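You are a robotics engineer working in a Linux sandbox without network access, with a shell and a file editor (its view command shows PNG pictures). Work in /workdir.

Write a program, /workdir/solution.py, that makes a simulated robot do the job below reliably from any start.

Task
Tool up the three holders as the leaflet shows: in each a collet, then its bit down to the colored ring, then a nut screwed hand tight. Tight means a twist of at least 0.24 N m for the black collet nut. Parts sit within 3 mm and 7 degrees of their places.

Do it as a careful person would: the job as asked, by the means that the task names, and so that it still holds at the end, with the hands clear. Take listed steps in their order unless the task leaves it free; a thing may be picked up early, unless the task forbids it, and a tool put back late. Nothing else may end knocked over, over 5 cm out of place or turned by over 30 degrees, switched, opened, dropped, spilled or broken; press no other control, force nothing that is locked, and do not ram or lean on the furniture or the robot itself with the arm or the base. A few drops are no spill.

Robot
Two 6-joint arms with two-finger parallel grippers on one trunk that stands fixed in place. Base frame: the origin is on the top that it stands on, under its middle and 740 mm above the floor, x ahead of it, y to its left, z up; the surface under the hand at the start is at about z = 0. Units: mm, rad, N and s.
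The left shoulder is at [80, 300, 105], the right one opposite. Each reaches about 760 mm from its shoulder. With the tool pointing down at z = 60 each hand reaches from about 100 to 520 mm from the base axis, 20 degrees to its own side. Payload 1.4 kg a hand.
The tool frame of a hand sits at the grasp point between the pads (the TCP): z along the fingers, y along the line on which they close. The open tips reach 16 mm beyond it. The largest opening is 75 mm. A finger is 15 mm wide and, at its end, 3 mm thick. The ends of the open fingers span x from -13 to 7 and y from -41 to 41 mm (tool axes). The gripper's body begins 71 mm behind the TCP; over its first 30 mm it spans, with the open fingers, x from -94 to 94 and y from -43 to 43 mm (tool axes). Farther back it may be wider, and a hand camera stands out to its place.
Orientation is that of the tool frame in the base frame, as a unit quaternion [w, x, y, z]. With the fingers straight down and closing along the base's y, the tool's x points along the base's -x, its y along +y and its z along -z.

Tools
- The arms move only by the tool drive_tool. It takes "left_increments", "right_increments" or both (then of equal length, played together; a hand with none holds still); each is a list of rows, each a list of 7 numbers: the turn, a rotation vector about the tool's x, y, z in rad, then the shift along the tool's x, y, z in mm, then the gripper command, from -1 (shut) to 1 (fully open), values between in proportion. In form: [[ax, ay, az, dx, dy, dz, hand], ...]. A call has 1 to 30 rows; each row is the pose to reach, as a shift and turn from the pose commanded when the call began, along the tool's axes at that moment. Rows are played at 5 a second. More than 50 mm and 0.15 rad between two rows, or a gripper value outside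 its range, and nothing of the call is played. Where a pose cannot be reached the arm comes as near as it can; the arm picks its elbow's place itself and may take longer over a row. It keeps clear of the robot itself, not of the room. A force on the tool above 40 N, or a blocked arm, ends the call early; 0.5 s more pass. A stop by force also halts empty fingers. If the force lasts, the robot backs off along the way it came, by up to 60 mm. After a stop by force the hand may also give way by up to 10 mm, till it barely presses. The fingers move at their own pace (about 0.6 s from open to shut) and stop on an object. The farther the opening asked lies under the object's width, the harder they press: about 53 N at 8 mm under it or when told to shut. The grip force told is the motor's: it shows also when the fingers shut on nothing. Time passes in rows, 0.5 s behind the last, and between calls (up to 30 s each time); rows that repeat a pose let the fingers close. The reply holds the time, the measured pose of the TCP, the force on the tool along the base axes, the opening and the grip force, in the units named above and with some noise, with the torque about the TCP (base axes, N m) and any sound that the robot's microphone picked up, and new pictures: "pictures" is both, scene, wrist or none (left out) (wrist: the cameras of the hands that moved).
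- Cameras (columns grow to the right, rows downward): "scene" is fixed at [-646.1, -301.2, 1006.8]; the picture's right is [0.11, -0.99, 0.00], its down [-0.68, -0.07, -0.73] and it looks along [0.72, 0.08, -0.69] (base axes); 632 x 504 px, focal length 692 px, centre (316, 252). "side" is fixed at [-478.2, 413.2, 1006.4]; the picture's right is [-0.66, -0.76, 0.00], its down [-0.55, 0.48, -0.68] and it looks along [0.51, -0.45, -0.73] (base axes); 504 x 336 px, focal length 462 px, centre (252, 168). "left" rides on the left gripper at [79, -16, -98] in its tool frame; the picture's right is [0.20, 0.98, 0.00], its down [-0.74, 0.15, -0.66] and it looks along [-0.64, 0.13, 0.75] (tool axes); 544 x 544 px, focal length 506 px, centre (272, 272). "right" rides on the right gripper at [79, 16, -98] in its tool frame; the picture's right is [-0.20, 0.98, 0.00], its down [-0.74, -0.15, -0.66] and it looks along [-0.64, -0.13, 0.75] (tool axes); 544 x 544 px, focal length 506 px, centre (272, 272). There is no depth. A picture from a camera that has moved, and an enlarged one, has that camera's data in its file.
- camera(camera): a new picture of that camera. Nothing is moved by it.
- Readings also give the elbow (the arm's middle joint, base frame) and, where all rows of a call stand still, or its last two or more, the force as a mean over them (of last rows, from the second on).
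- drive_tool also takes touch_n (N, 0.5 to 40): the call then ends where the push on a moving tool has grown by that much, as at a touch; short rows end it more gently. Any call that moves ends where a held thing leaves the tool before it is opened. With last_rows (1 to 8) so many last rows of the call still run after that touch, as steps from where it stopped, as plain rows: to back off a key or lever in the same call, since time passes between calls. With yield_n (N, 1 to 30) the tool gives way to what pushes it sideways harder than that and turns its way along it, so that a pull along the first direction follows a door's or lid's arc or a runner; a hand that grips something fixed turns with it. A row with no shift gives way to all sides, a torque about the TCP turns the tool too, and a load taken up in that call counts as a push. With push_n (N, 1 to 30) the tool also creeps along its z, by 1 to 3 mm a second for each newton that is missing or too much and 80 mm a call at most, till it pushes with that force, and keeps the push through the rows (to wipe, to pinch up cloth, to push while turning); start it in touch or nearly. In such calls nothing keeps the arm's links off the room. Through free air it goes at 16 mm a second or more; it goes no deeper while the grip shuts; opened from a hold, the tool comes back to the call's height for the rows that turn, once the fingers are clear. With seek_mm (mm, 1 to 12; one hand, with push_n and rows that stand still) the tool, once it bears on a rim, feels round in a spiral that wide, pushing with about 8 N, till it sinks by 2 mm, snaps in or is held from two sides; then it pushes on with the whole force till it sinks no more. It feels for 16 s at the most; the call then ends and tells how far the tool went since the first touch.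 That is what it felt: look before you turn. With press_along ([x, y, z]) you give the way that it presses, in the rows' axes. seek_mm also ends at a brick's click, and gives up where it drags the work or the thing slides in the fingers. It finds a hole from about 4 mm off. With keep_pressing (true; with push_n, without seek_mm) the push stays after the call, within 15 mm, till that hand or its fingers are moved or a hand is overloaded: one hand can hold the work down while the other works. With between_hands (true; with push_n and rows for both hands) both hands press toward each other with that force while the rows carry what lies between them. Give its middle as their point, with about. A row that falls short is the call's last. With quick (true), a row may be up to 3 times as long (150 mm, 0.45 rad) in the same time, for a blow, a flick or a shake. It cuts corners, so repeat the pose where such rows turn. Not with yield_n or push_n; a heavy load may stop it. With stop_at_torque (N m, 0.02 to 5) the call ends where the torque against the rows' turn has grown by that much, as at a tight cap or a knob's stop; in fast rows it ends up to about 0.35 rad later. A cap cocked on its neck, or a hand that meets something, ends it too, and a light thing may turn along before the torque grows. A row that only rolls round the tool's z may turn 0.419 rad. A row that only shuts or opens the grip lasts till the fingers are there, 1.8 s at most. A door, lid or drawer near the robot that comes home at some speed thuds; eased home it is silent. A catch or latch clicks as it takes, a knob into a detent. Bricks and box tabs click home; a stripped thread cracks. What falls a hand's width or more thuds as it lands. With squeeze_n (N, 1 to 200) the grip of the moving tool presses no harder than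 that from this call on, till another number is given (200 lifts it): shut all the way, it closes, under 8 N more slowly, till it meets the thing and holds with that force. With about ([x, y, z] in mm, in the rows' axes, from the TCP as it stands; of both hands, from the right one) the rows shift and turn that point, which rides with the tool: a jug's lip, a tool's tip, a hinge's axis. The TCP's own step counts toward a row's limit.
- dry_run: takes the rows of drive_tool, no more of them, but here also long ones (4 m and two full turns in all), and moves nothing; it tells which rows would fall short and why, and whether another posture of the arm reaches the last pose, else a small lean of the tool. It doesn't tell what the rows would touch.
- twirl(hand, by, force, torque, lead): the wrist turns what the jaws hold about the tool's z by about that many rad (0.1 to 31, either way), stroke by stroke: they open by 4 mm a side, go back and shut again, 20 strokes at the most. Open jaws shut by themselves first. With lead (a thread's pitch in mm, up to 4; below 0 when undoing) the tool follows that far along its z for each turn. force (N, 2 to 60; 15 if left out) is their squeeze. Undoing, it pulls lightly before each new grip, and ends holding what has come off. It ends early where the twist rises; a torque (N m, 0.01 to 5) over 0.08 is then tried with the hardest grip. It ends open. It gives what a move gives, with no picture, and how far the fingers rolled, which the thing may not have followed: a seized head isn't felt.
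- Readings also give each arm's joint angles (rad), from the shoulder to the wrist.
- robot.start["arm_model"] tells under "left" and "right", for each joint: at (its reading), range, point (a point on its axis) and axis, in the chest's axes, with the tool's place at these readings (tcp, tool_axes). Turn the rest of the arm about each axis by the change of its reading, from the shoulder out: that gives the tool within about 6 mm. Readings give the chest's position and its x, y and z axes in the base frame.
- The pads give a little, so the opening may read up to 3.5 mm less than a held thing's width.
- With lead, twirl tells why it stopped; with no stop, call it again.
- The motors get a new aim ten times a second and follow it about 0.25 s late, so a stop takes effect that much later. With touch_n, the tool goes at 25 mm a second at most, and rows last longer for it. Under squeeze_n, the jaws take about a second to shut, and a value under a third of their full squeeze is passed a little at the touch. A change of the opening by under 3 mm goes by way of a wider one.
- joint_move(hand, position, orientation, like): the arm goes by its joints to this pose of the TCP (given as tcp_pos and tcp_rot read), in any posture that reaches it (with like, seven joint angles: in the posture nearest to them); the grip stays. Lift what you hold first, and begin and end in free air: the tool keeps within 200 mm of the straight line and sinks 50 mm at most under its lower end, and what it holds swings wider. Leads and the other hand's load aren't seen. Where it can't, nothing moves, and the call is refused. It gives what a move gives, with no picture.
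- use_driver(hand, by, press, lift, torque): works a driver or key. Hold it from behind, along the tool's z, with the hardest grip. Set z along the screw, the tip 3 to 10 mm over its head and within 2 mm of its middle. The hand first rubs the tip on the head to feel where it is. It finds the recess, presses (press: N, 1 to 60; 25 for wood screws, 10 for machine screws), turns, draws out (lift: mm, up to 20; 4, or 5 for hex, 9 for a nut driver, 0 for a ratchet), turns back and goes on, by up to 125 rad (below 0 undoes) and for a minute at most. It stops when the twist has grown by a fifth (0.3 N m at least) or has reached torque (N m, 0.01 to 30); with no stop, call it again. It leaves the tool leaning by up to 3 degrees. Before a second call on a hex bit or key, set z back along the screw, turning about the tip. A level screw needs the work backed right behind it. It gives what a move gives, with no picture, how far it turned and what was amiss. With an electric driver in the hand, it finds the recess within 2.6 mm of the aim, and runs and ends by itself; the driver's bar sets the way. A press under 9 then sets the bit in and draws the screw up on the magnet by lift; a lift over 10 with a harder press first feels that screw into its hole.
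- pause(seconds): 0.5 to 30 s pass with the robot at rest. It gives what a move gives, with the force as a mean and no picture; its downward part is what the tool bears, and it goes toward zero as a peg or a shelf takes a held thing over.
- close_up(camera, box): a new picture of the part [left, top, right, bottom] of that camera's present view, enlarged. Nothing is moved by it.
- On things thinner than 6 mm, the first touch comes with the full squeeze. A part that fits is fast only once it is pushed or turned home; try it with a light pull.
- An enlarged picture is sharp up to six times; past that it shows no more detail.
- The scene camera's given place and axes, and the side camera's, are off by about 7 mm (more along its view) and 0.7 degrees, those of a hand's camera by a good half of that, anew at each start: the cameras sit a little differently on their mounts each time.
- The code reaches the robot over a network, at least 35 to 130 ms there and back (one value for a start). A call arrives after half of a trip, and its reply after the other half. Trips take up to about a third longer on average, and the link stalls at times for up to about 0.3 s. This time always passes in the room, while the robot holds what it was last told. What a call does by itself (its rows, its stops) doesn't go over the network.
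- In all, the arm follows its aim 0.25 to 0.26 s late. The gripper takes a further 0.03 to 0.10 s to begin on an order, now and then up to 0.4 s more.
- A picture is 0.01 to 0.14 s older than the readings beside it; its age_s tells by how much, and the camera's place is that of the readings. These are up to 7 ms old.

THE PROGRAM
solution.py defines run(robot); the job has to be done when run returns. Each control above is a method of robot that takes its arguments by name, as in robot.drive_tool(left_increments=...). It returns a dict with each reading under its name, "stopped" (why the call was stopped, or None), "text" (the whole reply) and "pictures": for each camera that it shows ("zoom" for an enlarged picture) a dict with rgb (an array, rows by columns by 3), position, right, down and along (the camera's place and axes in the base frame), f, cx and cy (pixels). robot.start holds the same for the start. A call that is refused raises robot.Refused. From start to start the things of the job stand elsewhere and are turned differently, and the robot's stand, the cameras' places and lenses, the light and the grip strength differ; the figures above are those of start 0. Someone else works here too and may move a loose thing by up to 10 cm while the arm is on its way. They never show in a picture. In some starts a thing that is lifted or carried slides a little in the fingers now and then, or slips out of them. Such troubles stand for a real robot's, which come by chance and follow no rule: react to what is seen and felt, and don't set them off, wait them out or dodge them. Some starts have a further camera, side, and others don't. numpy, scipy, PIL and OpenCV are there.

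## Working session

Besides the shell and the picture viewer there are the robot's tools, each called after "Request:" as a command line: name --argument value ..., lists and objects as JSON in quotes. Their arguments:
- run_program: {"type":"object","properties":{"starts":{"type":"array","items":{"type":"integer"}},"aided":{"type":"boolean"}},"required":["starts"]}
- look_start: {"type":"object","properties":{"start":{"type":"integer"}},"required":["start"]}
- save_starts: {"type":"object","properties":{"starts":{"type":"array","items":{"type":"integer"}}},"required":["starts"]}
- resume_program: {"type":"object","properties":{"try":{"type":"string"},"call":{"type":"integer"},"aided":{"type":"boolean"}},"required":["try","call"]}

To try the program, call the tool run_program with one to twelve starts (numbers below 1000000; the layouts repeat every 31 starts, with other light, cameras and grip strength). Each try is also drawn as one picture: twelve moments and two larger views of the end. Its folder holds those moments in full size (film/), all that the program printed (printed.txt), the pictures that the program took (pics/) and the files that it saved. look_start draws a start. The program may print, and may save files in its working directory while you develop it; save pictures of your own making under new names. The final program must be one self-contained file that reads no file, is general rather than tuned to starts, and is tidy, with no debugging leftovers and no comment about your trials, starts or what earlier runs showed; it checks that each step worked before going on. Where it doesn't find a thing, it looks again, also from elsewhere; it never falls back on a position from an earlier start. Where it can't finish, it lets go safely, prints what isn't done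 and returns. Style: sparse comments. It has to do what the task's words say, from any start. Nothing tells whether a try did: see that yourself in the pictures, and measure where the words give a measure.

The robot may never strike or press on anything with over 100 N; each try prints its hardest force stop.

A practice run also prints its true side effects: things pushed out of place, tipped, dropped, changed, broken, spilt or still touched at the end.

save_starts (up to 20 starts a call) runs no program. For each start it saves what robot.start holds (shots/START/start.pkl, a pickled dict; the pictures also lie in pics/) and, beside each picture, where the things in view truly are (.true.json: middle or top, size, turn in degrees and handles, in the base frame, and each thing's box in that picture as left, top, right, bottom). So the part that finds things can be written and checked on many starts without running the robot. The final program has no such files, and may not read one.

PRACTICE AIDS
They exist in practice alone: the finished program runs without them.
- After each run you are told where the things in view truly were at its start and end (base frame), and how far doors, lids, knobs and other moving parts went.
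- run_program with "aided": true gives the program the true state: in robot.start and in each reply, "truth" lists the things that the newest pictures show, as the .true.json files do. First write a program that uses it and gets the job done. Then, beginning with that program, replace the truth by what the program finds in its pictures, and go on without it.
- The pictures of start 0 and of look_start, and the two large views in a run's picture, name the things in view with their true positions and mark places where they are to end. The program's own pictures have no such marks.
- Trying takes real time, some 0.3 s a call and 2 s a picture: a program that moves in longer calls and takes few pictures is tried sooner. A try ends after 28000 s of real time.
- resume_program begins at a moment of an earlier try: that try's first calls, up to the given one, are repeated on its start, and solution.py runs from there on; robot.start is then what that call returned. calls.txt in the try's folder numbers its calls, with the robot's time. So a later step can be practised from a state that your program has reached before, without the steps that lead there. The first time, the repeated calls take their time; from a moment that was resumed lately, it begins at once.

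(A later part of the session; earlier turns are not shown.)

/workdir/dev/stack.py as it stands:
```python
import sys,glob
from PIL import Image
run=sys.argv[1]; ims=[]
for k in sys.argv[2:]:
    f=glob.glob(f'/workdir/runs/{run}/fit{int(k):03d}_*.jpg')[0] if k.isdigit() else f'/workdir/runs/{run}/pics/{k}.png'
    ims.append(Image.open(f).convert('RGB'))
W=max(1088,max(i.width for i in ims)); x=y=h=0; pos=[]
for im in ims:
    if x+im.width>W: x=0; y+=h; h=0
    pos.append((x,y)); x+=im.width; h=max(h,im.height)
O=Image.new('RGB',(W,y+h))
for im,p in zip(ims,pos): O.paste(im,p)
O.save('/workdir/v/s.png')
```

```bash
cd /workdir && python3 dev/stack.py 037_start74 119 125; ls -la v/s.png; sed -n 1,700p solution.py
```

```text
-rw-r--r-- 1 agent agent 277268 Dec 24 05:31 v/s.png
"""Tools up three holders: a collet, then its bit, then a nut screwed hand tight."""
import itertools
import math
from collections import namedtuple
from contextlib import suppress
from functools import cached_property, partial

import cv2
import numpy as np
from numpy.linalg import inv, norm
from scipy.spatial.transform import Rotation

UP = np.array([0., 0., 1.])
RNG = np.random.default_rng(0)


class Trouble(Exception):
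    """A step did not work."""


# ---------------------------------------------------------------- geometry

def rx(a):
    c, s = math.cos(a), math.sin(a)
    return np.array([[1, 0, 0], [0, c, -s], [0, s, c]])


def ry(a):
    c, s = math.cos(a), math.sin(a)
    return np.array([[c, 0, s], [0, 1, 0], [-s, 0, c]])


def rz(a):
    c, s = math.cos(a), math.sin(a)
    return np.array([[c, -s, 0], [s, c, 0], [0, 0, 1]])


def turn(vector):
    return cv2.Rodrigues(np.asarray(vector, float))[0]


def rotvec(R):
    return Rotation.from_matrix(R).as_rotvec()


def pose(p=(0, 0, 0), R=np.eye(3)):
    T = np.eye(4)
    T[:3, :3], T[:3, 3] = R, p
    return T


def apply(T, X):
    return np.asarray(X, float) @ T[:3, :3].T + T[:3, 3]


def shifted(T, d):
    return pose(T[:3, 3] + d, T[:3, :3])


def about(centre, R):
    return pose(centre - R @ centre, R)


def unit(v):
    return v / np.maximum(norm(v, axis=-1, keepdims=True), 1e-9)


def wrap(a):
    return (a + math.pi) % (2 * math.pi) - math.pi


def between(a, b):
    """The least rotation that takes direction a to direction b."""
    axis = np.cross(a, b)
    return turn(unit(axis) * math.atan2(norm(axis), a @ b))


def downward(yaw, tilt):
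    """Fingers down, then tipped forward by tilt."""
    return rz(yaw) @ ry(math.pi - tilt)


LOW = np.array([-2.583, -1.536, 0.035, -1.536, 0.035, -2.059])
HIGH = np.array([3.019, 2.059, 3.054, 1.536, 3.107, 2.059])
LINKS = np.array([(60, 0, 105), (20, 0, 0), (0, 0, 264), (245, 0, 60), (73.95, 0, 0), (0, 0, 0)])
AXES = [2, 1, 1, 1, 2, 0]
FLANGE = pose((166.33, 0, -44), ry(math.pi / 2))


def senses(side):
    return np.array([side, 1, 1, 1, -side, side])


def chain(side, q):
    """Frames of the six joints and of the tool; side is 1 for the right arm, -1 for the left."""
    angles = np.moveaxis((q - np.array([0, 0, 1, 0, 1, 0]) * math.pi / 2) * senses(side), -1, 0)
    frames, T = [], pose((0, -300 * side, 0))
    for link, axis, c, s in zip(LINKS, AXES, np.cos(angles), np.sin(angles)):
        step = np.tile(pose(link), c.shape + (1, 1))
        i, j = (axis + 1) % 3, (axis + 2) % 3
        step[..., i, i], step[..., i, j], step[..., j, i], step[..., j, j] = c, -s, s, c
        T = T @ step
        frames.append(T)
    return frames + [T @ FLANGE]


def forward(side, q):
    return chain(side, q)[-1]


def inverse(side, T, margin=0.03):
    R = T[:3, :3]
    w = apply(T, (-44, 0, -166.33)) - (60, -300 * side, 105)
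    heading = math.atan2(w[1], w[0])
    B = rz(-heading) @ R
    pitch, swing = math.atan2(-B[2, 2], B[0, 2]), math.asin(min(1, max(-1, B[1, 2])))
    u = math.hypot(w[0], w[1]) - 73.95 * math.cos(pitch) - 20
    v = w[2] + 73.95 * math.sin(pitch)
    fore = math.hypot(245, 60)
    c = (u * u + v * v - 264 ** 2 - fore ** 2) / (2 * 264 * fore)
    if abs(c) > 0.985:
        return None
    bend = math.acos(c)
    q2 = math.atan2(u, v) - math.atan2(fore * math.sin(bend), 264 + fore * c)
    q3 = bend + math.atan2(60, 245)
    C = (ry(pitch) @ rz(swing)).T @ B @ ry(-math.pi / 2)
    q = np.array([side * heading, q2, q3, pitch - q2 - q3 + math.pi / 2,
                  math.pi / 2 - side * swing, side * math.atan2(C[2, 1], C[1, 1])])
    return q if np.all((q > LOW + margin) & (q < HIGH - margin)) else None


def jacobian(side, q, point=None):
    F = chain(side, q)
    point = F[6][:3, 3] if point is None else point
    axes = np.array([f[:3, axis] for f, axis in zip(F, AXES)]) * senses(side)[:, None]
    return np.vstack([np.cross(axes, [point - f[:3, 3] for f in F[:6]]).T, axes.T])


# ---------------------------------------------------------------- fitting outlines to pictures

def segment(a, b, step):
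    a, b = np.array(a, float), np.array(b, float)
    n = max(3, round(norm(b - a) / step))
    return np.hstack([a + (np.arange(n)[:, None] + 0.5) / n * (b - a), np.tile(unit(b - a), (n, 1))])


def from_cylinder(X, radius, bottom, top):
    out, over = np.hypot(X[..., 0], X[..., 1]) - radius, np.maximum(X[..., 2] - top, bottom - X[..., 2])
    return np.hypot(np.maximum(out, 0), np.maximum(over, 0)) + np.minimum(np.maximum(out, over), 0)


class Lathe:
    """A turned body: its section as (r, z), and which corners and walls of it show as edges."""

    def __init__(self, section, rings, walls=(), at=(0, 0, 0)):
        self.section, self.rings, self.walls = np.array(section, float), rings, walls
        self.at = np.array(at, float)
        corners = self.section + np.where(self.section[:, :1] == 0, (-1, 26), (0, 26))
        solid = cv2.fillPoly(np.zeros((550, 150), np.uint8), [np.int32(corners * 80)], 1, shift=4)
        self.solid = cv2.erode(solid, np.ones((3, 3), np.uint8)) > 0

    def edges(self, eye):
        out = []
        for r, z in self.section[self.rings]:
            a = np.linspace(0, 2 * math.pi, int(24 + 2 * r), endpoint=False)
            c, s = np.cos(a), np.sin(a)
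            out.append(np.c_[r * c, r * s, z + 0 * a, -s, c, 0 * a])
        e = eye - self.at
        for (r0, z0), (r1, z1) in (self.section[i:i + 2] for i in self.walls):
            half = math.acos(np.clip((r0 + (r1 - r0) / (z1 - z0) * (e[2] - z0)) / norm(e[:2]), -1, 1))
            for a in math.atan2(e[1], e[0]) + np.array([-half, half]):
                out.append(segment(rz(a) @ (r0, 0, z0), rz(a) @ (r1, 0, z1), 2))
        return np.vstack(out) + np.r_[self.at, 0, 0, 0]

    def holds(self, X):
        X = X - self.at
        r, z = np.hypot(X[..., 0], X[..., 1]) * 5 + 0.5, X[..., 2] * 5 + 130.5
        return self.solid[np.clip(z, 0, 549).astype(int), np.minimum(r, 149).astype(int)]

    def distance(self, X):
        r, z = self.section.T
        shoulder, X = z[r > r.max() - 0.5].max(), X - self.at
        return np.minimum(from_cylinder(X, r.max(), z.min(), shoulder),
                          from_cylinder(X, r[z > shoulder].max(initial=0), z.min(), z.max()))


class Block:
    def __init__(self, length, width, height):
        self.half, self.height = np.array([length, width, height]) / 2, height

    def edges(self, eye):
        x, y, h = self.half
        return np.vstack([line for z in (0, 2 * h) for s in (-1, 1) for line in (
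            segment((5 - x, s * y, z), (x - 5, s * y, z), 5), segment((s * x, 4 - y, z), (s * x, y - 4, z), 5))])

    def holds(self, X):
        return (abs(X - UP * self.half) < self.half - 0.15).all(-1)

    def distance(self, X):
        d = abs(X - UP * self.half) - self.half
        return norm(np.maximum(d, 0), axis=-1) + np.minimum(d.max(-1), 0)


class Wire:
    """Edges that always show, as runs of points."""

    def __init__(self, runs, step):
        self.points = np.vstack([segment(a, b, step) for run in runs for a, b in zip(run, run[1:])])

    def edges(self, eye):
        return self.points

    def holds(self, X):
        return np.zeros(X.shape[:-1], bool)


class Card(Wire):
    """The leaflet: a sheet of six panels that leans back over its foot."""

    FACE = pose((0, -96, 7), rx(-math.pi / 6))

    def __init__(self):
        runs = [[(-210, 0, -3), (210, 0, -3), (210, 0, 297), (-210, 0, 297), (-210, 0, -3)]]
        runs += [[(-202.5, 0, v), (202.5, 0, v)] for v in (7, 135, 265)]
        runs += [[(x, 0, 7), (x, 0, 265)] for x in (-202.5, -66.5, 66.5, 202.5)]
        super().__init__([apply(self.FACE, run) for run in runs], 9)

    def holds(self, X):
        return self.distance(X) < -6

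    def distance(self, X):
        x, y, z = np.moveaxis(X, -1, 0)
        section = np.maximum.reduce([-apply(inv(self.FACE), X)[..., 1], z - 265, y + z / 6 - 99, -101 - y])
        ends = abs(x) - 210
        return np.hypot(np.maximum(section, 0), np.maximum(ends, 0)) + np.minimum(np.maximum(section, ends), 0) - 4


def hidden(bodies, X, eye, reach=130):
    rays = X[:, None] + unit(eye - X)[:, None] * np.geomspace(0.4, reach, 56)[:, None]
    return np.any([body.holds(rays).any(1) for body in bodies], axis=0)


class Picture:
    def __init__(self, shot):
        self.rgb, self.f, self.centre = shot['rgb'], shot['f'], np.array([shot['cx'], shot['cy']])
        self.size = np.array(self.rgb.shape[1::-1])
        u, _, v = np.linalg.svd(np.array([shot['right'], shot['down'], shot['along']], float).T)
        self.pose = pose(shot['position'], u @ v)

    def pixel(self, Y):
        return self.centre + self.f * Y[..., :2] / np.maximum(Y[..., 2:], 1)

    def ray(self, uv):
        xy = (np.asarray(uv) - self.centre) / self.f
        return unit(np.concatenate([xy, np.ones_like(xy[..., :1])], -1))

    def grid(self, step):
        return np.stack(np.meshgrid(*(np.arange(0, n, step) + step / 2 for n in self.size)), -1)

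    def shows(self, Y, border=4):
        uv = self.pixel(Y)
        return (Y[..., 2] > 30) & ((uv > border) & (uv < self.size - border)).all(-1)

    @cached_property
    def tone(self):
        return cv2.GaussianBlur(np.sqrt(self.rgb.astype(np.float32) + 8), (0, 0), 1.0)

    @cached_property
    def gradient(self):
        gx, gy = cv2.Sobel(self.tone, -1, 1, 0) / 8, cv2.Sobel(self.tone, -1, 0, 1) / 8
        g = np.sqrt(((gx + 1j * gy) ** 2).sum(2))
        return g, np.median(abs(g))

    @cached_property
    def edge_distance(self):
        """For each of eight directions, how far it is to an edge that faces that way."""
        g, noise = self.gradient
        gx, gy = (np.int16(np.clip(part * 50 / noise, -2e4, 2e4)) for part in (g.real, g.imag))
        edge = cv2.Canny(gx, gy, 130, 220, L2gradient=True) > 0
        facing = np.angle(g) * 8 / math.pi
        return np.array([cv2.distanceTransform(np.uint8(~edge | (abs((facing - k + 4) % 8 - 4) > 1)), cv2.DIST_L2, 3)
                         for k in range(8)])

    def nearest_edge(self, uv, normal, reach):
        """Offset along each normal to the likeliest edge, and that edge's weight from 0 to 1."""
        t = np.arange(-reach - 1, reach + 1.01, 0.5)
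        profile = 0
        for k in (-1.5, 0, 1.5):
            at = np.float32(uv[:, None] + t[:, None] * normal[:, None] + k * normal[:, None, ::-1] * (1, -1) - 0.5)
            profile = profile + cv2.remap(self.tone, at, None, cv2.INTER_LINEAR, borderMode=cv2.BORDER_REPLICATE) / 3
        g = norm(profile[:, 2:] - profile[:, :-2], axis=2) / self.gradient[1]
        a, b, c, t = g[:, :-2], g[:, 1:-1], g[:, 2:], t[2:-2]
        merit = ((b >= a) & (b > c)) * np.minimum(b, 7 + 0.1 * b) * np.exp(-(t / reach) ** 2)
        i = np.arange(len(uv)), merit.argmax(1)
        offset = t[i[1]] + 0.25 * (a[i] - c[i]) / np.minimum(a[i] - 2 * b[i] + c[i], -1e-6)
        return offset, np.where(merit[i] > 0, np.clip((b[i] - 1.5) / 3, 0, 1), 0)


class Fit:
    """The pose T of bodies in a camera's frame, found from their edges.

    spread maps six standard normal numbers to a shift and a turn about pivot, away from the guess."""

    def __init__(self, bodies, guess, pivot, spread, covered=None):
        self.bodies, self.guess, self.spread, self.covered = bodies, guess, spread, covered
        self.pivot, self.u = np.array(pivot, float), np.zeros(6)
        self.score, self.count, self.sureness = 0., 0, np.zeros((6, 6))

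    @property
    def T(self):
        d = self.spread @ self.u
        return shifted(about(apply(self.guess, self.pivot), turn(d[3:])) @ self.guess, d[:3])

    @property
    def covariance(self):
        return self.spread @ inv(self.sureness / 9 + 0.01 * np.eye(6)) @ self.spread.T

    def outline(self):
        T = self.T
        eye = inv(T)[:3, 3]
        E = np.vstack([body.edges(eye) for body in self.bodies])
        E = E[~hidden(self.bodies, E[:, :3], eye)]
        return E[~self.covered(apply(T, E[:, :3]))] if self.covered and len(E) else E

    def project(self, picture, E):
        """Pixels, image normals and pixel motion per u of the points that the picture shows."""
        T = self.T
        Y = apply(T, E[:, :3])
        keep = picture.shows(Y)
        Y = Y[keep]
        uv = picture.pixel(Y)
        normal = unit(picture.pixel(Y + 0.05 * E[keep, 3:] @ T[:3, :3].T) - uv)[:, ::-1] * (1, -1)
        moves = self.spread[:3].T + np.cross(self.spread[3:].T, (Y - apply(T, self.pivot))[:, None])
        J = picture.f / Y[:, None, 2:] * (moves[..., :2] - (Y[:, :2] / Y[:, 2:])[:, None] * moves[..., 2:])
        return uv, normal, J

    def search(self, picture, tries=3000):
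        uv, normal, J = self.project(picture, self.outline())
        if len(uv) < 15:
            return self
        pick = RNG.permutation(len(uv))[:260]
        uv, J = np.float32(uv[pick].ravel()), np.float32(J[pick].transpose(1, 0, 2).reshape(6, -1))
        w, h = picture.size
        layer = np.round(np.arctan2(normal[pick, 1], normal[pick, 0]) * 8 / math.pi).astype(int) % 8 * w * h
        table = picture.edge_distance.ravel()

        def cost(U, cap):
            at = (uv + np.float32(U - self.u) @ J).astype(np.int32)
            d = table[layer + np.clip(at[:, 1::2], 0, h - 1) * w + np.clip(at[:, ::2], 0, w - 1)]
            return np.minimum(d, cap).mean(1) / cap + 0.002 * (U ** 2).sum(1)

        U = np.vstack([self.u, RNG.normal(size=(tries, 6)) * 1.3])
        U = U[np.argsort(np.concatenate([cost(part, 9) for part in np.array_split(U, 8)]))[:160]]
        for cap, rounds in ((7, 20), (4, 30), (2.5, 30)):
            costs = cost(U, cap)
            for _ in range(rounds):
                a, b, c = (U[RNG.permutation(len(U))] for _ in range(3))
                near = norm((U[:, None] - U[np.argsort(costs)[:24]]) * norm(J, axis=1), axis=2).argmin(1)
                base = np.where(RNG.random((len(U), 1)) < 0.5, U[np.argsort(costs)[near]], c)
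                trial = base + (a - b) * RNG.uniform(0, 0.9, (len(U), 1)) ** 2
                new = cost(trial, cap)
                U, costs = np.where((new < costs)[:, None], trial, U), np.minimum(new, costs)
        self.u = U[costs.argmin()]
        return self

    def refine(self, pictures, reaches=(4, 3, 2.5, 2)):
        for reach in reaches:
            E = self.outline()
            A, offset, weight = [], [], []
            for picture in pictures:
                uv, normal, J = self.project(picture, E)
                if len(uv):
                    d, w = picture.nearest_edge(uv, normal, reach)
                    A.append((J * normal[:, None]).sum(2)), offset.append(d), weight.append(w)
            if not A:
                self.score, self.count = 0., 0
                break
            A, offset, weight = np.vstack(A), np.concatenate(offset), np.concatenate(weight)
            step = np.zeros(6)
            for scale in reach * np.array([1, 0.7, 0.5, 0.4, 0.35, 0.35]):
                w = weight / (1 + ((A @ step - offset) / scale) ** 2) ** 2
                self.sureness = A.T @ (A * w[:, None])
                step = np.linalg.solve(self.sureness + 2 * np.eye(6), A.T @ (w * offset) - 2 * self.u)
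            self.u = self.u + step
            self.score, self.count = np.mean(weight * (abs(A @ step - offset) < 1.2)), len(offset)
        return self


# ---------------------------------------------------------------- the things

MOUTH = 78.0
RING_IN_STAND = 26.3
COLOURS = ('blue', 'green', 'red')  # in the order in which the leaflet gives them to the holders
HOLDER_X = (-85, 0, 85)
SLOT_X = (-50, 0, 50)
SHANK = 24.3


def holder_body(x):
    return Lathe([(0, 29), (23, 30), (23, 34), (19.5, 38), (23, 42), (23, 46), (14.6, 46), (15, 64.05), (11.95, 64.05),
                  (12.5, 77.1), (11.7, MOUTH), (10.57, MOUTH), (7.5, 54), (0, 54)], [1, 2, 4, 5, 6, 7, 8, 10, 11],
                 [6, 8], (x, 0, 0))


def collet_body(at=(0, 0, 0)):
    return Lathe([(7.85, 0.7), (10.28, 20.4), (8.4, 21.4), (8.4, 23.4), (10.27, 23.4), (10.27, 30.07), (9.58, 31),
                  (4.33, 31), (3.21, 29.4), (3.2, 0)], [0, 1, 4, 5, 6, 7, 8], [0, 4], at)


def nut_body(at=(0, 0, 0)):
    return Lathe([(17.3, 0.4), (17.5, 17.9), (15.5, 21), (7.45, 21), (7.45, 18), (12.6, 18), (12.6, 0)],
                 [0, 1, 2, 3], [0], at)


def bit_body(colour, at=(0, 0, 0)):
    """The origin is at the underside of the ring."""
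    low = [(0, -SHANK), (3, -SHANK), (3, 0), (5.94, 0), (5.94, 8.4)]
    if colour == 'blue':
        return Lathe(low + [(3, 8.4), (3, 41.4), (0, 44)], [1, 3, 4, 6], [1, 3, 5], at)
    if colour == 'green':
        return Lathe(low + [(3, 8.4), (3, 16), (5.97, 16), (5.97, 36.6), (0, 37.5)], [1, 3, 4, 7, 8], [1, 3, 7], at)
    return Lathe(low + [(1.8, 8.4), (1.8, 32), (4, 34.5), (4, 37.5), (0, 40)], [1, 3, 4], [1, 3, 5], at)


# Heights from a part's origin: its foot and top, where the fingertips end, and the edge that has to find its hole.
# seat is the height of that origin once the part lies in a holder, and play is how well it has to be aimed.
Kind = namedtuple('Kind', 'name number body width foot top low lead seat play')
COLLET = Kind('collet', 3, collet_body, 20.5, 0, 31, 21.5, 0, 57.5, 1.0)
NUT = Kind('nut', 3, nut_body, 35, 0, 21, 4, 18, 77, 0.7)
BITS = {colour: Kind(colour + ' bit', 1, partial(bit_body, colour), 12, -SHANK, top, 1.5, -SHANK, 88.5, 0.5)
        for colour, top in zip(COLOURS, (44, 37.5, 40))}
NUT_TIGHT, PITCH = 70.7, 1.5


# The angles from upright at which a fallen bit may lean on a block.
LEANING = tuple(math.pi / 2 + rise for rise in (-0.62, -0.35, 0.35, 0.62))


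def lying(kind):
    return 1.45 if kind is COLLET else math.pi / 2


def resting(kind, pitch):
    """The pose of a part that touches the table with its axis that far from upright."""
    r, z = kind.body().section.T
    return pose(UP * (r * math.sin(pitch) - z * math.cos(pitch)).max(), ry(pitch))


RACK = [Block(250, 80.1, 29.5)] + [holder_body(x) for x in HOLDER_X]
STAND = [Block(147.4, 29.3, 25.1)] + [Lathe([(0, 20), (4.47, 20), (4.47, 25.8), (0, 25.8)], [2], at=(x, 0, 0))
                                      for x in (-65.6, 65.6)]
TRAY = Block(166, 46, 11)

FINGER_RUNS = ([(7, 23.6, -50), (6.8, 7.6, -11.2), (6.7, 3, 15)],
               [(5.5, 0, 16), (-4.4, 0, 16), (-16.3, 0, 3), (-55.5, 2.8, -40)])
FINGERTIPS = FINGER_RUNS[1][:3]
PAD = np.array([0., 0., 11.])


def finger_thickness(z):
    return np.interp(z, (-50, -11.2, 15), (23.6, 7.6, 3))


def finger_back(z):
    return np.interp(z, (-70, -40, 3, 16), (-95, -55.5, -16.3, -4.4))


def behind_fingers(X, eye, gap):
    """Which points, given in the tool's frame, the fingers or the palm hide from the eye."""
    d = X - eye

    def crossing(axis, value):
        t = (value - eye[axis]) / np.where(abs(d[:, axis]) < 1e-6, 1e-6, d[:, axis])
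        return (t > 0) & (t < 1), (eye + t[:, None] * d).T

    met, (x, y, z) = crossing(0, 6.8)
    out = met & ((z < -66) | (z < 16.7) & (abs(y) > gap / 2 - 0.7) & (abs(y) < gap / 2 + finger_thickness(z) + 0.9))
    for s in (-1, 1):
        met, (x, y, z) = crossing(1, s * (gap / 2 - 0.3))
        out |= met & (z < 16.7) & (x < 7.5) & (x > finger_back(z) - 1)
    return out


def hand_spheres(side, gap):
    """Spheres (x, y, z, radius) in the tool's frame that enclose the hand and its camera."""
    finger = [(4, 1.5, 13, 3), (-2, 1.5, 13, 3), (2, 2, 6, 5), (-7, 2, 6, 5), (0, 3, -4, 7), (-14, 3, -5, 7),
              (-2, 6, -20, 10), (-27, 5, -21, 9), (-6, 9, -38, 13), (-40, 8, -40, 13),
              (-8, 12, -57, 16), (-40, 12, -58, 16), (-74, 12, -63, 17)]
    body = [(x, s * 20, -88, 25) for x in (-16, -45, -74) for s in (-1, 1)]
    rest = [(-44, 0, -115, 36), (-44, 0, -145, 36), (88, 18 * side, -109, 17), (55, 12 * side, -116, 11),
            (20, 6 * side, -123, 11)]
    return np.array([(x, s * (gap / 2 + y), z, r) for s in (-1, 1) for x, y, z, r in finger] + body + rest, float)


# Spheres round the links, each in the frame of its joint.
LINK_SPHERES = {1: [(0, 0, 65, 42), (0, 0, 130, 38), (0, 0, 195, 42)],
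                2: [(0, 0, 0, 48), (40, 0, 50, 48), (100, 0, 60, 38), (150, 0, 60, 33), (195, 0, 60, 33)],
                3: [(0, 0, 0, 40), (35, 0, 45, 34)],
                4: [(0, 0, 0, 38), (0, 0, 55, 40)]}
LINK_COUNT = sum(map(len, LINK_SPHERES.values()))
FINGER_COUNT = 26
PLINTH = Block(76, 200, 70)
MAST = np.array([(0, 0, 10, 54), (0, 0, 35, 52), (-8, 0, 70, 42), (-125, 0, 675, 80)]
                + [(12 - 0.315 * z, 0, z, 24) for z in range(100, 640, 22)], float)

# ---------------------------------------------------------------- where things are

class Estimate:
    """One Kalman filter over the errors of the arms and cameras and the places of the things."""

    def __init__(self):
        self.x, self.P, self.slots = np.zeros(0), np.zeros((0, 0)), {}

    def __getitem__(self, key):
        return self.x[self.slots[key]]

    def put(self, key, mean, sigma):
        if key not in self.slots:
            self.slots[key] = np.arange(len(sigma)) + len(self.x)
            self.x, self.P = np.pad(self.x, (0, len(sigma))), np.pad(self.P, (0, len(sigma)))
        i = self.slots[key]
        self.x[i], self.P[i], self.P[:, i] = mean, 0, 0
        self.P[i, i] = np.square(sigma)

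    def slope(self, keys, function):
        value = function()
        J = np.zeros((len(value), len(self.x)))
        for i in np.concatenate([self.slots[key] for key in keys]):
            self.x[i] += 1e-5
            J[:, i] = (function() - value) / 1e-5
            self.x[i] -= 1e-5
        return value, J

    def spread(self, keys, function, noise):
        J = self.slope(keys, function)[1]
        return np.linalg.cholesky(J @ self.P @ J.T + noise)

    def correct(self, keys, miss, noise):
        """Moves the estimate so that miss() comes to zero; a surprising measurement counts for less."""
        before = self.x.copy()
        for _ in range(2):
            r, J = self.slope(keys, miss)
            r = r - J @ (self.x - before)
            S = J @ self.P @ J.T
            surprise = r @ np.linalg.solve(S + noise, r)
            K = self.P @ J.T @ inv(S + noise * max(1, surprise / 12))
            self.x = before - K @ r
        self.P = self.P - K @ J @ self.P
        self.P = (self.P + self.P.T) / 2


def difference(A, B, pivot):
    return np.r_[apply(A, pivot) - apply(B, pivot), rotvec(A[:3, :3] @ B[:3, :3].T)]


class Thing:
    """Something on the table; rest is how it lies there."""

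    def __init__(self, estimate, bodies, place, rest=np.eye(4), sigma=60):
        self.estimate, self.bodies, self.rest = estimate, list(bodies), rest
        self.seen_by, self.under = set(), []
        self.slack = np.diag(np.square(np.repeat([0.8, 0.004] if abs(rest[2, 2]) > 0.9 else [1.5, 0.05], 3)))
        estimate.put(self, place, (sigma, sigma, 0.2))

    @property
    def T(self):
        x, y, yaw = self.estimate[self]
        return pose((x, y, 0), rz(yaw)) @ self.rest


class Part:
    """A collet, bit or nut. It rests on a support, which may be a thing of its own, or it is in a hand."""

    def __init__(self, kind):
        self.kind, self.shape = kind, kind.body()
        self.support = self.body = self.in_hand = self.tilt = self.gripped = None
        self.failures = 0
        self.middle = UP * (4.2 if kind.foot else kind.top / 2)
        self.spine = np.linspace(kind.foot, kind.top, 9)[:, None] * UP

    def put(self, support, at=(0, 0, 0)):
        self.lift()
        self.support, self.body = support, self.kind.body(at)
        support.bodies.append(self.body)
        return self

    def lift(self):
        if self.support:
            self.support.bodies.remove(self.body)
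        self.support = self.body = None

    @property
    def T(self):
        return self.support.T @ pose(self.body.at)

    @property
    def column(self):
        """Its body and those that it rests on."""
        return self.support.under + [body for body in self.support.bodies
                                     if isinstance(body, Block) or norm((body.at - self.body.at)[:2]) < 1]

    @property
    def p(self):
        return apply(self.T, self.middle)


class Sight:
    """The pictures taken from one place by one camera."""

    def __init__(self, owner, shot, locate, blocked):
        self.owner, self.pictures, self.locate, self.blocked = owner, [Picture(shot)], locate, blocked
        self.bench = owner.bench

    @property
    def T(self):
        return self.locate()

    def close_up(self, points, least):
        wide = self.pictures[0]
        uv = self.pixel(points)
        half = min(max(np.ptp(uv, axis=0).max() / 2, least), 200) * wide.size / wide.size.min()
        middle = np.clip((uv.min(0) + uv.max(0)) / 2, half, wide.size - half)
        box = [int(v) for v in np.r_[middle - half, middle + half]]
        return self.bench.robot.close_up(camera=self.owner.name, box=box)['pictures']['zoom']

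    def zoom(self, points, least=60):
        """Adds a close-up of the given points."""
        self.pictures.append(Picture(self.close_up(points, least)))

    def closer(self, points, least=42):
        return Sight(self.owner, self.close_up(points, least), self.locate, self.blocked)

    def pixel(self, X):
        return self.pictures[0].pixel(apply(inv(self.T), X))

    def ground(self, uv, height):
        T = self.T
        ray = self.pictures[0].ray(uv) @ T[:3, :3].T
        return T[:3, 3] + ray * (height - T[2, 3]) / np.minimum(ray[..., 2:], -0.05)

    def covered(self, X, but=None):
        T = self.T
        return self.blocked(apply(inv(T), X)) | self.bench.hides(X, T[:3, 3], but)

    def sees(self, X, but=None, border=8):
        X = np.atleast_2d(X)
        return self.pictures[0].shows(apply(inv(self.T), X), border) & ~self.covered(X, but)

    def cover(self, but):
        return lambda Y: self.covered(apply(self.T, Y), but)

    def fit(self, bodies, guess, pivot, spread, covered):
        size = abs(spread[:3]).sum(1).max()
        fit = Fit(bodies, guess, pivot, spread, covered).search(self.pictures[0], 20000 if size > 8 else 3000)
        if size > 8:
            narrow = np.minimum(norm(spread, axis=1), (2, 2, 3, 0.02, 0.02, 0.02))
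            second = Fit(bodies, fit.T, pivot, np.diag(narrow), covered).search(self.pictures[0])
            fit.u = np.linalg.solve(spread, difference(second.T, guess, pivot))
        fit.refine(self.pictures[:1])
        return fit.refine(self.pictures, (6, 4, 3, 2, 2)) if len(self.pictures) > 1 else fit

    def fit_near(self, bodies, T, pivot, sigma, but=None):
        """Fits bodies near a pose in the room; sigma is the leeway in its shifts and turns."""
        into = inv(self.T)
        spread = np.kron(np.eye(2), into[:3, :3]) @ np.diag(sigma)
        return self.fit(bodies, into @ T, pivot, spread, self.cover(but))

    def accept(self, thing, fit):
        thing.seen_by.add(self.owner)
        self.bench.estimate.correct((self.owner, thing), lambda: difference(inv(self.T) @ thing.T, fit.T, fit.pivot),
                                    fit.covariance + thing.slack)

    def find(self, thing, pivot, least=0.55):
        """Fits a thing where it is expected; gives its pose as this sight shows it, or None."""
        guess = inv(self.T) @ thing.T
        spread = self.bench.estimate.spread((self.owner, thing), lambda: difference(inv(self.T) @ thing.T, guess, pivot),
                                            thing.slack * 2)
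        fit = self.fit(thing.bodies, guess, pivot, spread, self.cover(thing))
        if fit.score < least or fit.count < 50:
            return None
        self.accept(thing, fit)
        return self.T @ fit.T

    @cached_property
    def colours(self):
        """Log colours of the picture, relative to the table's."""
        picture = self.pictures[0]
        logs = np.log(cv2.GaussianBlur(picture.rgb.astype(np.float32), (0, 0), 0.8) + 10)
        sample = logs[::4, ::4][self.open[::4, ::4] & on_bench(self.ground(picture.grid(4), 0))]
        sample = sample if len(sample) > 200 else logs[::4, ::4].reshape(-1, 3)
        blueness = sample[:, 2] - sample[:, 0]
        return logs - np.median(sample[blueness >= np.percentile(blueness, 75)], axis=0)

    @cached_property
    def open(self):
        """The pixels that the robot does not block."""
        picture = self.pictures[0]
        X = self.ground(picture.grid(4), 0)
        blocked = self.blocked(apply(inv(self.T), X.reshape(-1, 3))).reshape(X.shape[:2])
        return ~np.kron(blocked, np.ones((4, 4), bool))[:picture.size[1], :picture.size[0]]
```

View /workdir/v/s.png

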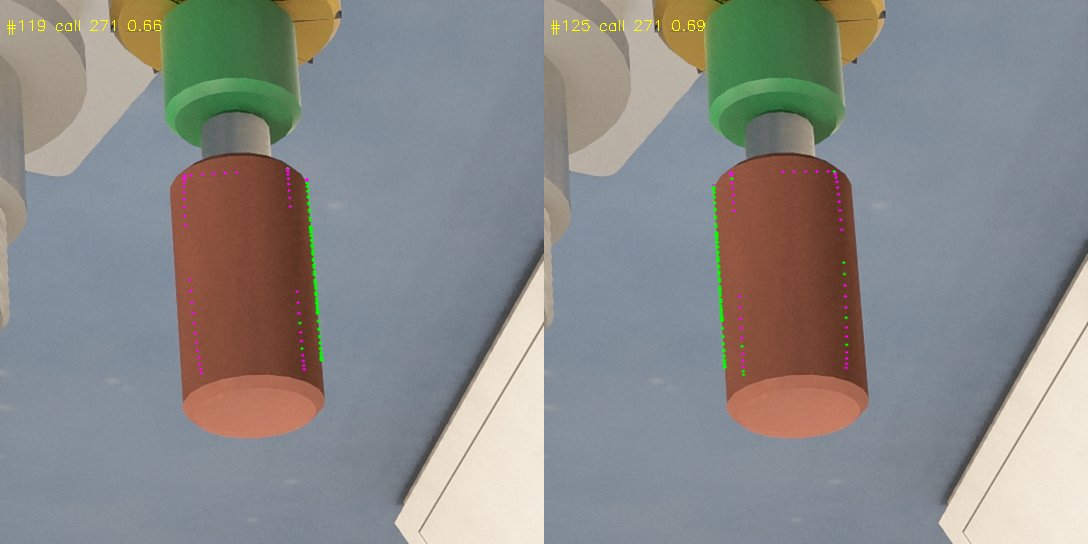

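```bash
cd /workdir && sed -n 700,1130p solution.py
```

```text
        return ~np.kron(blocked, np.ones((4, 4), bool))[:picture.size[1], :picture.size[0]]


def on_bench(X):
    return (X[..., 0] > -120) & (np.hypot(X[..., 0] - 60, X[..., 1] + 150) < 900) & (X[..., 1] < 520)


def behind_spheres(X, eye, spheres):
    way, centres = unit(X - eye), spheres[:, :3] - eye
    along = np.clip(way @ centres.T, 0, norm(X - eye, axis=1)[:, None])
    return ((centres ** 2).sum(1) - 2 * along * (way @ centres.T) + along ** 2 < (0.85 * spheres[:, 3]) ** 2).any(1)


class Camera:
    """A camera that stands in the room."""

    def __init__(self, bench, name):
        self.bench, self.name = bench, name
        bench.estimate.put(self, 0, (7, 7, 10, 0.009, 0.009, 0.009))

    def sight(self, shot=None):
        shot = shot or self.bench.robot.camera(camera=self.name)['pictures'][self.name]
        told, spheres = Picture(shot).pose, np.vstack([MAST] + [arm.outline() for arm in self.bench.arms])

        def locate():
            e = self.bench.estimate[self]
            return told @ pose(e[:3], turn(e[3:]))

        return Sight(self, shot, locate, lambda Y: behind_spheres(apply(locate(), Y), told[:3, 3], spheres))

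# ---------------------------------------------------------------- the arms

# Friction holds a joint until its command leads it by LAG (forwards, backwards).
# A one-row pulse that exceeds this by more than KICK moves the joint by GAIN of the rest.
LAG = np.array([(10, 21.5, 18, 25, 20, 17), (10, 27, 25, 26, 19, 21)]) / 1000
KICK = np.array([(11, 10.5, 10, 2, 5, 5), (11, 18, 10, 2, 5, 5)]) / 1000
GAIN = np.array([0.6, 0.56, 0.5, 0.34, 0.38, 0.35])
SHOULDER = np.eye(6)[1]
MIDDLE = np.array([0.4, 0.3, 1.4, 1.3, 1.57, 0])


class Arm:
    def __init__(self, bench, name):
        self.bench, self.name = bench, name
        self.robot, self.estimate = robot, estimate = bench.robot, bench.estimate
        self.side = 1 if name == 'right' else -1
        self.foot = np.array([60., -300. * self.side, 0.])
        self.read(robot.start)
        self.command, self.adrift, self.opening, self.held, self.at_work = None, True, 75., None, False
        self.stickiness, self.wary, self.handicap = np.zeros((2, 6)), 0, 0.4 * (self.side < 0)
        self.lens = Picture(robot.start['pictures'][name])
        self.mount = inv(forward(self.side, self.q)) @ self.lens.pose
        self.calibrate_mount(self.lens)
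        # Joint offsets and gains, shift and lean of the foot, turn of the camera.
        estimate.put(self, 0, np.repeat([0.02, 0.035, 0.01, 10, 0.012, 0.005], [3, 3, 6, 3, 3, 3]))
        estimate.correct([self], lambda: (self.tool - forward(self.side, self.q))[:3, 3], 64 * np.eye(3))

    def calibrate_mount(self, picture):
        runs = [(np.array(run) + (0, self.gap / 2, 0)) * (1, s, 1) for run in FINGER_RUNS for s in (-1, 1)]
        spread = np.diag([4, 4, 4, 0.004, 0.004, 0.004])
        fit = Fit([Wire(runs, 1.7)], inv(self.mount), self.mount[:3, 3], spread).search(picture, 10000)
        self.calibrated = fit.refine([picture]).score > 0.75
        if self.calibrated:
            self.mount = inv(fit.T)

    def read(self, reply):
        self.reply, name = reply, self.name
        q = np.array(reply[name + '_joint angles'])[[0, 1, 3, 4, 5, 6]]
        told = pose(reply[name + '_tcp_pos'], Rotation.from_quat(np.roll(reply[name + '_tcp_rot'], -1)).as_matrix())
        w = np.repeat([1 / 0.07, 1 / 8e-4], 3)
        A = np.vstack([jacobian(self.side, q) * w[:, None], np.eye(6) / 4e-4])
        b = np.r_[difference(told, forward(self.side, q), (0, 0, 0)) * w, np.zeros(6)]
        self.q = q + np.linalg.lstsq(A, b, rcond=None)[0]
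        self.gap, self.moment = reply[name + '_finger_gap'], reply[name + '_moment']

    @property
    def base(self):
        e = self.estimate[self]
        return shifted(about(self.foot, turn(e[15:18])), e[12:15])

    def frames(self, q):
        e, base = self.estimate[self], self.base
        return [base @ frame for frame in chain(self.side, q + e[:6] + e[6:12] * (q - MIDDLE))]

    @property
    def tool(self):
        return self.frames(self.q)[-1]

    @property
    def eye(self):
        """The camera in the tool's frame."""
        return self.mount @ pose(R=turn(self.estimate[self][18:]))

    def joints(self, T, margin=0.04):
        """The readings at which the tool truly has pose T, or None."""
        e, q = self.estimate[self], inverse(self.side, inv(self.base) @ T, -0.2)
        if q is not None:
            q = (q - e[:6] + e[6:12] * MIDDLE) / (1 + e[6:12])
            if np.all((q > LOW + margin) & (q < HIGH - margin)):
                return q
        return None

    def reach(self, T):
        q = self.joints(T, -0.02)
        if q is None:
            raise Trouble('a pose is out of reach')
        return q

    def spheres(self, Q, opening, as_read=False):
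        """Spheres round the links, the fingers, the hand and its load, for each of the joint positions Q."""
        hand = hand_spheres(self.side, opening)
        if self.held:
            kind = self.held.kind
            axis = np.linspace(kind.foot + 5, kind.top - 5, 5)[:, None] * UP
            hand = np.vstack([hand, np.c_[apply(self.held.in_hand, axis), np.full(5, kind.width / 2 + 1)]])
        frames = chain(self.side, np.atleast_2d(Q)) if as_read else self.frames(np.atleast_2d(Q))
        groups = [(frames[joint], np.array(group, float)) for joint, group in [*LINK_SPHERES.items(), (6, hand)]]
        centres = [group[:, :3] @ T[:, :3, :3].transpose(0, 2, 1) + T[:, None, :3, 3] for T, group in groups]
        return np.hstack(centres), np.concatenate([group[:, 3] for _, group in groups])

    @property
    def pedestal(self):
        return np.array([(*apply(self.base, self.foot + UP * z), 50) for z in (20, 65, 110)])

    def outline(self):
        centres, radii = self.spheres(self.q, self.gap)
        return np.vstack([self.pedestal, np.c_[centres[0], radii]])

    @property
    def other(self):
        return next(arm for arm in self.bench.arms if arm is not self)

    @property
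    def slipped(self):
        return bool(self.held) and self.gap < max(self.held.gripped - 4, 1.5)

    def sight(self):
        shots = self.reply.get('pictures') or {}
        shot = shots[self.name] if self.name in shots else self.robot.camera(camera=self.name)['pictures'][self.name]
        q, gap, eye, held = self.q, self.gap, self.eye, self.held
        spheres = np.vstack([MAST, self.other.outline(), self.outline()[:8]])
        T = self.tool @ eye

        def blocked(Y):
            X = apply(eye, Y)
            out = behind_fingers(X, eye[:3, 3], gap) | behind_spheres(apply(T, Y), T[:3, 3], spheres)
            if held:
                into = inv(held.in_hand)
                start = eye[:3, 3] + unit(X - eye[:3, 3]) * np.minimum(norm(X - eye[:3, 3], axis=1), 180)[:, None]
                out |= hidden([held.shape], apply(into, start), apply(into, eye[:3, 3]))
            return out

        return Sight(self, shot, lambda: self.frames(q)[-1] @ self.eye, blocked)

    def inspect(self, sight):
        """Finds how the held part sits between the fingers."""
        part, eye = self.held, self.eye
        into = np.kron(np.eye(2), eye[:3, :3].T)

        def covered(Y):
            return behind_fingers(apply(eye, Y), eye[:3, 3], self.gap) | self.bench.hides(apply(sight.T, Y), sight.T[:3, 3])

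        fits = []
        for slip in (1, 3.5):
            spread = into @ np.diag([1.5 * slip, 0.6, 1.5 * slip, 0.015, 0.035 * slip, 0.015])
            fits.append(sight.fit([part.shape], inv(eye) @ part.in_hand, UP * (part.kind.low + 5), spread, covered))
            if fits[-1].score > 0.75:
                break
        fit = max(fits, key=lambda fit: fit.score)
        if fit.score < 0.45:
            raise Trouble(f'the {part.kind.name} does not show between the fingers')
        part.in_hand = eye @ fit.T

    def hold_still(self):
        """Makes the present pose the commanded one."""
        self.command = forward(self.side, np.clip(self.q, LOW + 0.005, HIGH - 0.005))
        w = np.roll(Rotation.from_matrix(self.command[:3, :3]).as_quat(), 1)
        with suppress(self.robot.Refused):
            self.read(self.robot.joint_move(hand=self.name, position=self.command[:3, 3].tolist(), orientation=w.tolist()))
            self.adrift = False

    def play(self, commands, opening=None, look=False, **options):
        """Plays joint commands, one row each, and gives the reason if the robot stopped early."""
        if self.adrift:
            self.hold_still()
        self.opening = self.opening if opening is None else opening
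        poses = [self.command]
        for goal in forward(self.side, np.clip(commands, LOW + 0.002, HIGH - 0.002)):
            start = poses[-1]
            d = difference(goal, start, (0, 0, 0))
            n = math.ceil(max(norm(d[:3]) / 48, norm(d[3:]) / 0.145, 1))
            poses += [pose(start[:3, 3] + d[:3] * k / n, turn(d[3:] * k / n) @ start[:3, :3]) for k in range(1, n + 1)]
        for first in range(1, len(poses), 30):
            steps = inv(self.command) @ np.array(poses[first:first + 30])
            rows = [[*rotvec(T[:3, :3]).tolist(), *T[:3, 3].tolist(), self.opening / 37.5 - 1] for T in steps]
            wanted = {'pictures': 'wrist'} if look and first + 30 >= len(poses) else {}
            self.read(self.robot.drive_tool(**{self.name + '_increments': rows}, **wanted, **options))
            self.command = self.command @ steps[-1]
            if self.slipped:
                self.adrift = True
                raise Trouble(f'the {self.held.kind.name} has slipped')
            if self.reply['stopped'] or 'short by' in self.reply['text']:
                self.adrift = True
                self.wary += 5 * ('would meet' in self.reply['text'])
                return self.reply['stopped'] or 'the arm fell short'
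        return None

    def lag(self, Q, way):
        """By how much the command has to lead each joint to move it that way; the shoulder takes more at a long reach."""
        reach = norm((chain(self.side, Q)[5][..., :3, 3] - self.foot)[..., :2], axis=-1, keepdims=True)
        return np.where(way > 0, *LAG) * np.clip(way / 0.002, -1, 1) * (1 + SHOULDER * (reach - 320) / 423)

    def follow(self, way, relax=True, **options):
        """Moves through joint positions, leading each joint by what its friction takes."""
        way = np.array(way)
        led = way + self.lag(way, way[np.minimum(np.arange(len(way)) + 1, len(way) - 1)] - np.vstack([self.q, way[:-1]]))
        return self.play([*led, led[-1], way[-1]] if relax else led, **options)

    def line(self, goal, step, start=None):
        start = self.tool if start is None else start
        d = difference(goal, start, (0, 0, 0))
        n = math.ceil(max(norm(d[:3]) / step, norm(d[3:]) / 0.12, 1))
        return [self.reach(pose(start[:3, 3] + d[:3] * k / n, turn(d[3:] * k / n) @ start[:3, :3])) for k in range(1, n + 1)]

    def glide(self, goal, step=15, **options):
        return self.follow(self.line(goal, step), **options)

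    def raised(self, q, height):
        return q + SHOULDER * height / jacobian(self.side, q)[2, 1]

    def lower(self, depth, least=0):
        """Lowers the hand by the shoulder alone: friction holds the other joints, so it does not stray."""
        end = np.maximum(self.raised(self.q, -depth), self.q + SHOULDER * least)
        return self.follow(np.linspace(self.q, end, 2 + int(abs(depth) / 2.5))[1:])

    def grip(self, opening, **options):
        return self.play([self.q] * 2, opening, **options)

    def nudge(self, error):
        """Moves the joints by small amounts: by a pulse, or for more by a short steady lead."""
        start, sign, size = self.q, np.sign(error), abs(error)
        which, far = ((sign < 0).astype(int), np.arange(6)), size > 0.012
        lead = self.lag(start, sign) + sign * self.stickiness[which]
        steady, pulse = far * (error + lead), ~far * (lead + sign * KICK[which] + error / GAIN)
        self.play([start + steady] * 2 * int(far.any()) + [start + steady + pulse, start + error * np.where(far, 1, 0.6)])
        short = sign * (error - self.q + start) / np.where(far, 1, GAIN)
        self.stickiness[which] = np.clip(self.stickiness[which] + np.clip(0.5 * short, -0.004, 0.005), -0.012, 0.018)

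    def settle(self, goal, point, sideways, height=1.5, tries=10):
        """Brings a point of the tool to where it is in pose goal, by wrist and shoulder alone if that leaves it straight."""
        target, wanted = apply(goal, point), self.reach(goal)
        for attempt in range(tries + 1):
            miss, error = target - apply(self.tool, point), wanted - self.q
            J, turning = np.split(jacobian(self.side, self.q, apply(forward(self.side, self.q), point)), 2)
            there = norm(miss[:2]) < sideways and abs(miss[2]) < height and norm(turning @ error) < 0.04
            if there or attempt == tries:
                return there
            for move in (np.zeros(6), error * (abs(error) > (0.006, 0.012, 0.012, 0.02, 0.02, 0.02))):
                rest = miss - J @ move
                sweep = np.linalg.solve(J[:2, 3:5], rest[:2])
                if abs(rest[2] - J[2, 3:5] @ sweep) < 0.7 * height:
                    move[3:5] += sweep
                else:
                    move[[1, 3, 4]] += np.linalg.solve(J[:, [1, 3, 4]], rest)
                if norm(turning @ (error - move)) < 0.032:
                    break
            self.nudge(move * (abs(move) * np.maximum(norm(J, axis=0), 60) > 0.4 * sideways))


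# ---------------------------------------------------------------- finding the things

def face_marks(T, length, width, margin, drop):
    """Points in a face that lies in the x-y plane of T, and pairs of points beside it, the second one lower."""
    x, y = np.linspace(-1, 1, 10) * (length / 2 - 4), np.linspace(-1, 1, 5) * (width / 2 - 4)
    inside = [(a, b, 0) for a in x for b in y]
    beside = [(a, s * (width / 2 + margin), 0) for a in x for s in (-1, 1)]
    beside += [(s * (length / 2 + margin), b, 0) for b in y for s in (-1, 1)]
    return np.vstack([apply(T, inside), apply(T, beside), apply(T, beside) - UP * drop])


CARD_MARKS = face_marks(Card.FACE @ pose((0, 0, 148), rx(math.pi / 2)), 420, 297, 9, 0)
RACK_MARKS = face_marks(pose(UP * 29.5), 250, 80, 10, 29.5)
STAND_MARKS = face_marks(pose(UP * 25), 147, 29, 8, 25)
RACK_VIEW = [(x + dx, y, z) for x in HOLDER_X for dx in (-25, 25) for y, z in ((-45, 15), (0, 85))]


def hunt(sight, marks, paleness, count):
    """The likeliest places (x, y, yaw) of a face that is paler than what is beside it."""
    picture, into = sight.pictures[0], inv(sight.T)
    pale = np.clip(sight.colours @ np.float32(paleness[:3]) + paleness[3], 0, 1) - 0.5
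    pale = np.pad(cv2.GaussianBlur(pale, (0, 0), 1) * sight.open, 1)

    def merit(places):
        c, s = np.cos(places[:, 2:]), np.sin(places[:, 2:])
        x, y, z = marks.T
        X = np.stack([places[:, :1] + c * x - s * y, places[:, 1:2] + s * x + c * y, z + 0 * c], -1)
        uv = np.clip(picture.pixel(apply(into, X)) + 1, 0, picture.size + 1).astype(int)
        v = pale[uv[..., 1], uv[..., 0]]
        return v[:, :50].mean(1) - np.minimum(v[:, 50:80], v[:, 80:]).mean(1) - ~on_bench(places)

    start = sight.ground(RNG.random((60000, 2)) * picture.size * 1.3 - picture.size * 0.15, marks[:50, 2].mean())
    places = np.c_[start[:, :2], RNG.uniform(-math.pi, math.pi, len(start))][on_bench(start)][:20000]
    if len(places) < 500:
        return []
    places = places[np.argsort(-np.concatenate([merit(part) for part in np.array_split(places, 10)]))[:400]]
    merits = merit(places)
    for size in np.geomspace(25, 1.5, 45):
        trial = places + RNG.normal(size=places.shape) * size * (1, 1, 0.008)
        new = merit(trial)
        places, merits = np.where((new > merits)[:, None], trial, places), np.maximum(new, merits)
    found = []
    for i in np.argsort(-merits):
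        if merits[i] > 0.2 and all(norm(places[i, :2] - place[:2]) > 25 for place in found):
            found.append(places[i])
    return found[:count]


def hues(colours):
    """How blue, green and red each pixel is; above 1 is clearly so."""
    red, blue = colours[..., 0] - colours[..., 1], colours[..., 2] - colours[..., 1]
    return np.stack([(blue - 0.5 * np.maximum(red, 0)) / 0.18, np.minimum(-red / 0.1, -blue / 0.3), red / 0.55], -1)


def colour_at(sight, X, but):
    """The share of each colour among the points X, or None if too few of them show."""
    seen = sight.sees(X, but)
    if seen.mean() < 0.4:
        return None
    u, v = sight.pixel(X[seen]).astype(int).T
    return (hues(sight.colours[v, u]) > 1).mean(0)


def assign(shares):
    """Colours for three places from their shares, if at least two of them are clear."""
    order = max(itertools.permutations(range(3)), key=lambda order: shares[range(3), order].sum())
    return [COLOURS[i] for i in order] if (shares[range(3), order] > 0.06).sum() >= 2 else None


def blobs(sight, mask, height, areas):
    """Where the patches of a mask lie whose area in square mm is within the given range."""
    _, _, stats, centres = cv2.connectedComponentsWithStats(np.uint8(mask & sight.open))
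    X = sight.ground(centres[1:] + 0.5, height)
    scale = norm(X - sight.T[:3, 3], axis=1) / sight.pictures[0].f
    area, extent = stats[1:, 4] * scale ** 2, stats[1:, 2:4].max(1) * scale
    return X[(area > areas[0]) & (area < areas[1]) & (extent < 80) & on_bench(X)]


def gaps(X, spheres):
    """How far each point is from the nearest of the spheres."""
    squares = (X ** 2).sum(-1)[..., None] - 2 * X @ spheres[:, :3].T + (spheres[:, :3] ** 2).sum(1)
    return (np.sqrt(abs(squares)) - spheres[:, 3]).min(-1)


CELLS = np.array([(x, y, 12) for x in range(-105, 900, 30) for y in range(-900, 520, 30)
                  if math.hypot(x - 60, abs(y) - 300) < 780], float)


class Bench:
    """The robot's picture of its table: what stands where, and how much room is left."""

    def __init__(self, robot):
        self.robot, self.estimate = robot, Estimate()
        self.things, self.loose, self.fallen, self.unrest = [], [], set(), 0
        self.leaflet = self.rack = self.stand = self.order = None
        self.patches, self.depth = np.zeros((3, 3)), math.inf
        self.fitted = {x: [] for x in HOLDER_X}
        self.unseen, self.bare = np.ones(len(CELLS)), np.zeros(len(CELLS), bool)
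        self.arms = [Arm(self, 'right'), Arm(self, 'left')]
        self.cameras = [Camera(self, name) for name in ('scene', 'side') if name in robot.start['pictures']]

    @property
    def floor(self):
        """The height that the arms keep on their way."""
        return 35 if self.leaflet else 290

    def hides(self, X, eye, but=None):
        out = np.zeros(len(X), bool)
        if len(X):
            middle = X.mean(0)
            line, size = np.linspace(middle, middle + unit(eye - middle) * 400, 40), norm(X - middle, axis=1).max() + 8
            for thing in self.things:
                into = inv(thing.T)
                near = [body for body in thing.bodies if body.distance(apply(into, line)).min() < size]
                if near and thing is not but:
                    out |= hidden(near, apply(into, X), apply(into, eye), min(400, norm(eye - middle)))
        return out

    def stack(self, x):
        """The bodies of a holder and of what is in it."""
        return [RACK[1 + HOLDER_X.index(x)]] + [part.body for part in self.fitted[x]]

    def top(self, x):
        return max(body.at[2] + body.section[:, 1].max() for body in self.stack(x))

    def clearance(self, arm, Q, opening, spare=(), floor=0, close=False):
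        """The least room round the arm at each of Q, sparing some bodies.

        For close work the load and the other arm do not count, and the fingers may skim the table and spared blocks;
        when a step has failed again and again, they may also brush against other blocks."""
        X, radii = arm.spheres(Q, opening)
        if close and arm.held:
            X, radii = X[:, :-5], radii[:-5]
        fingers = close & np.isin(np.arange(len(radii)) - LINK_COUNT, range(FINGER_COUNT))
        flat, room = X[..., 2] - floor - radii, X[..., 0] + 230 - radii
        if self.rack:
            room = np.minimum(room, self.depth - apply(inv(self.rack.T), X)[..., 1] - radii)
        for thing in self.things:
            Y, blur = apply(inv(thing.T), X), (0 if arm in thing.seen_by or close else 10) + 5 * (thing is self.leaflet)
            for body in thing.bodies:
                if body not in spare:
                    brush = isinstance(body, Block) * fingers * 2.5 * max(self.unrest - 0.8, 0)
                    room = np.minimum(room, body.distance(Y) - radii - blur + brush)
                elif isinstance(body, Block):
                    flat = np.minimum(flat, body.distance(Y) - radii)
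        room = np.minimum.reduce([room, flat + 25 * (fingers & (flat > -1.5)), gaps(X, MAST) - radii - 4]).min(1)
        return np.minimum(room, self.elbow_room(arm, Q, opening, close) * (2 if close else 1))

    def elbow_room(self, arm, Q, opening, close):
        """The room between the arm and the rest of the robot, which goes by its readings when it keeps clear of itself."""
        X, radii = arm.spheres(Q, opening, as_read=True)
        room = gaps(X, np.vstack([MAST, arm.other.pedestal if close else arm.other.outline()]))
        ends, hand = X[:, 8:], X[:, LINK_COUNT:]
        room[:, 8:] = np.minimum.reduce([room[:, 8:], from_cylinder(ends - arm.foot, 50, -20, 130)]
                                        + [PLINTH.distance(ends - each.foot + (7, 0, 0)) for each in self.arms])
        upper_arm = (norm(hand[:, :, None] - X[:, None, :3], axis=-1) - radii[:3]).min(2)
        room[:, LINK_COUNT:] = np.minimum(room[:, LINK_COUNT:], upper_arm)
        return (room - radii)[:, :-5 if arm.held else None].min(1) - 11 - arm.wary

    def room(self, X, but=None):
        """How far each point is from all things."""
        return np.min([body.distance(apply(inv(thing.T), X))
```

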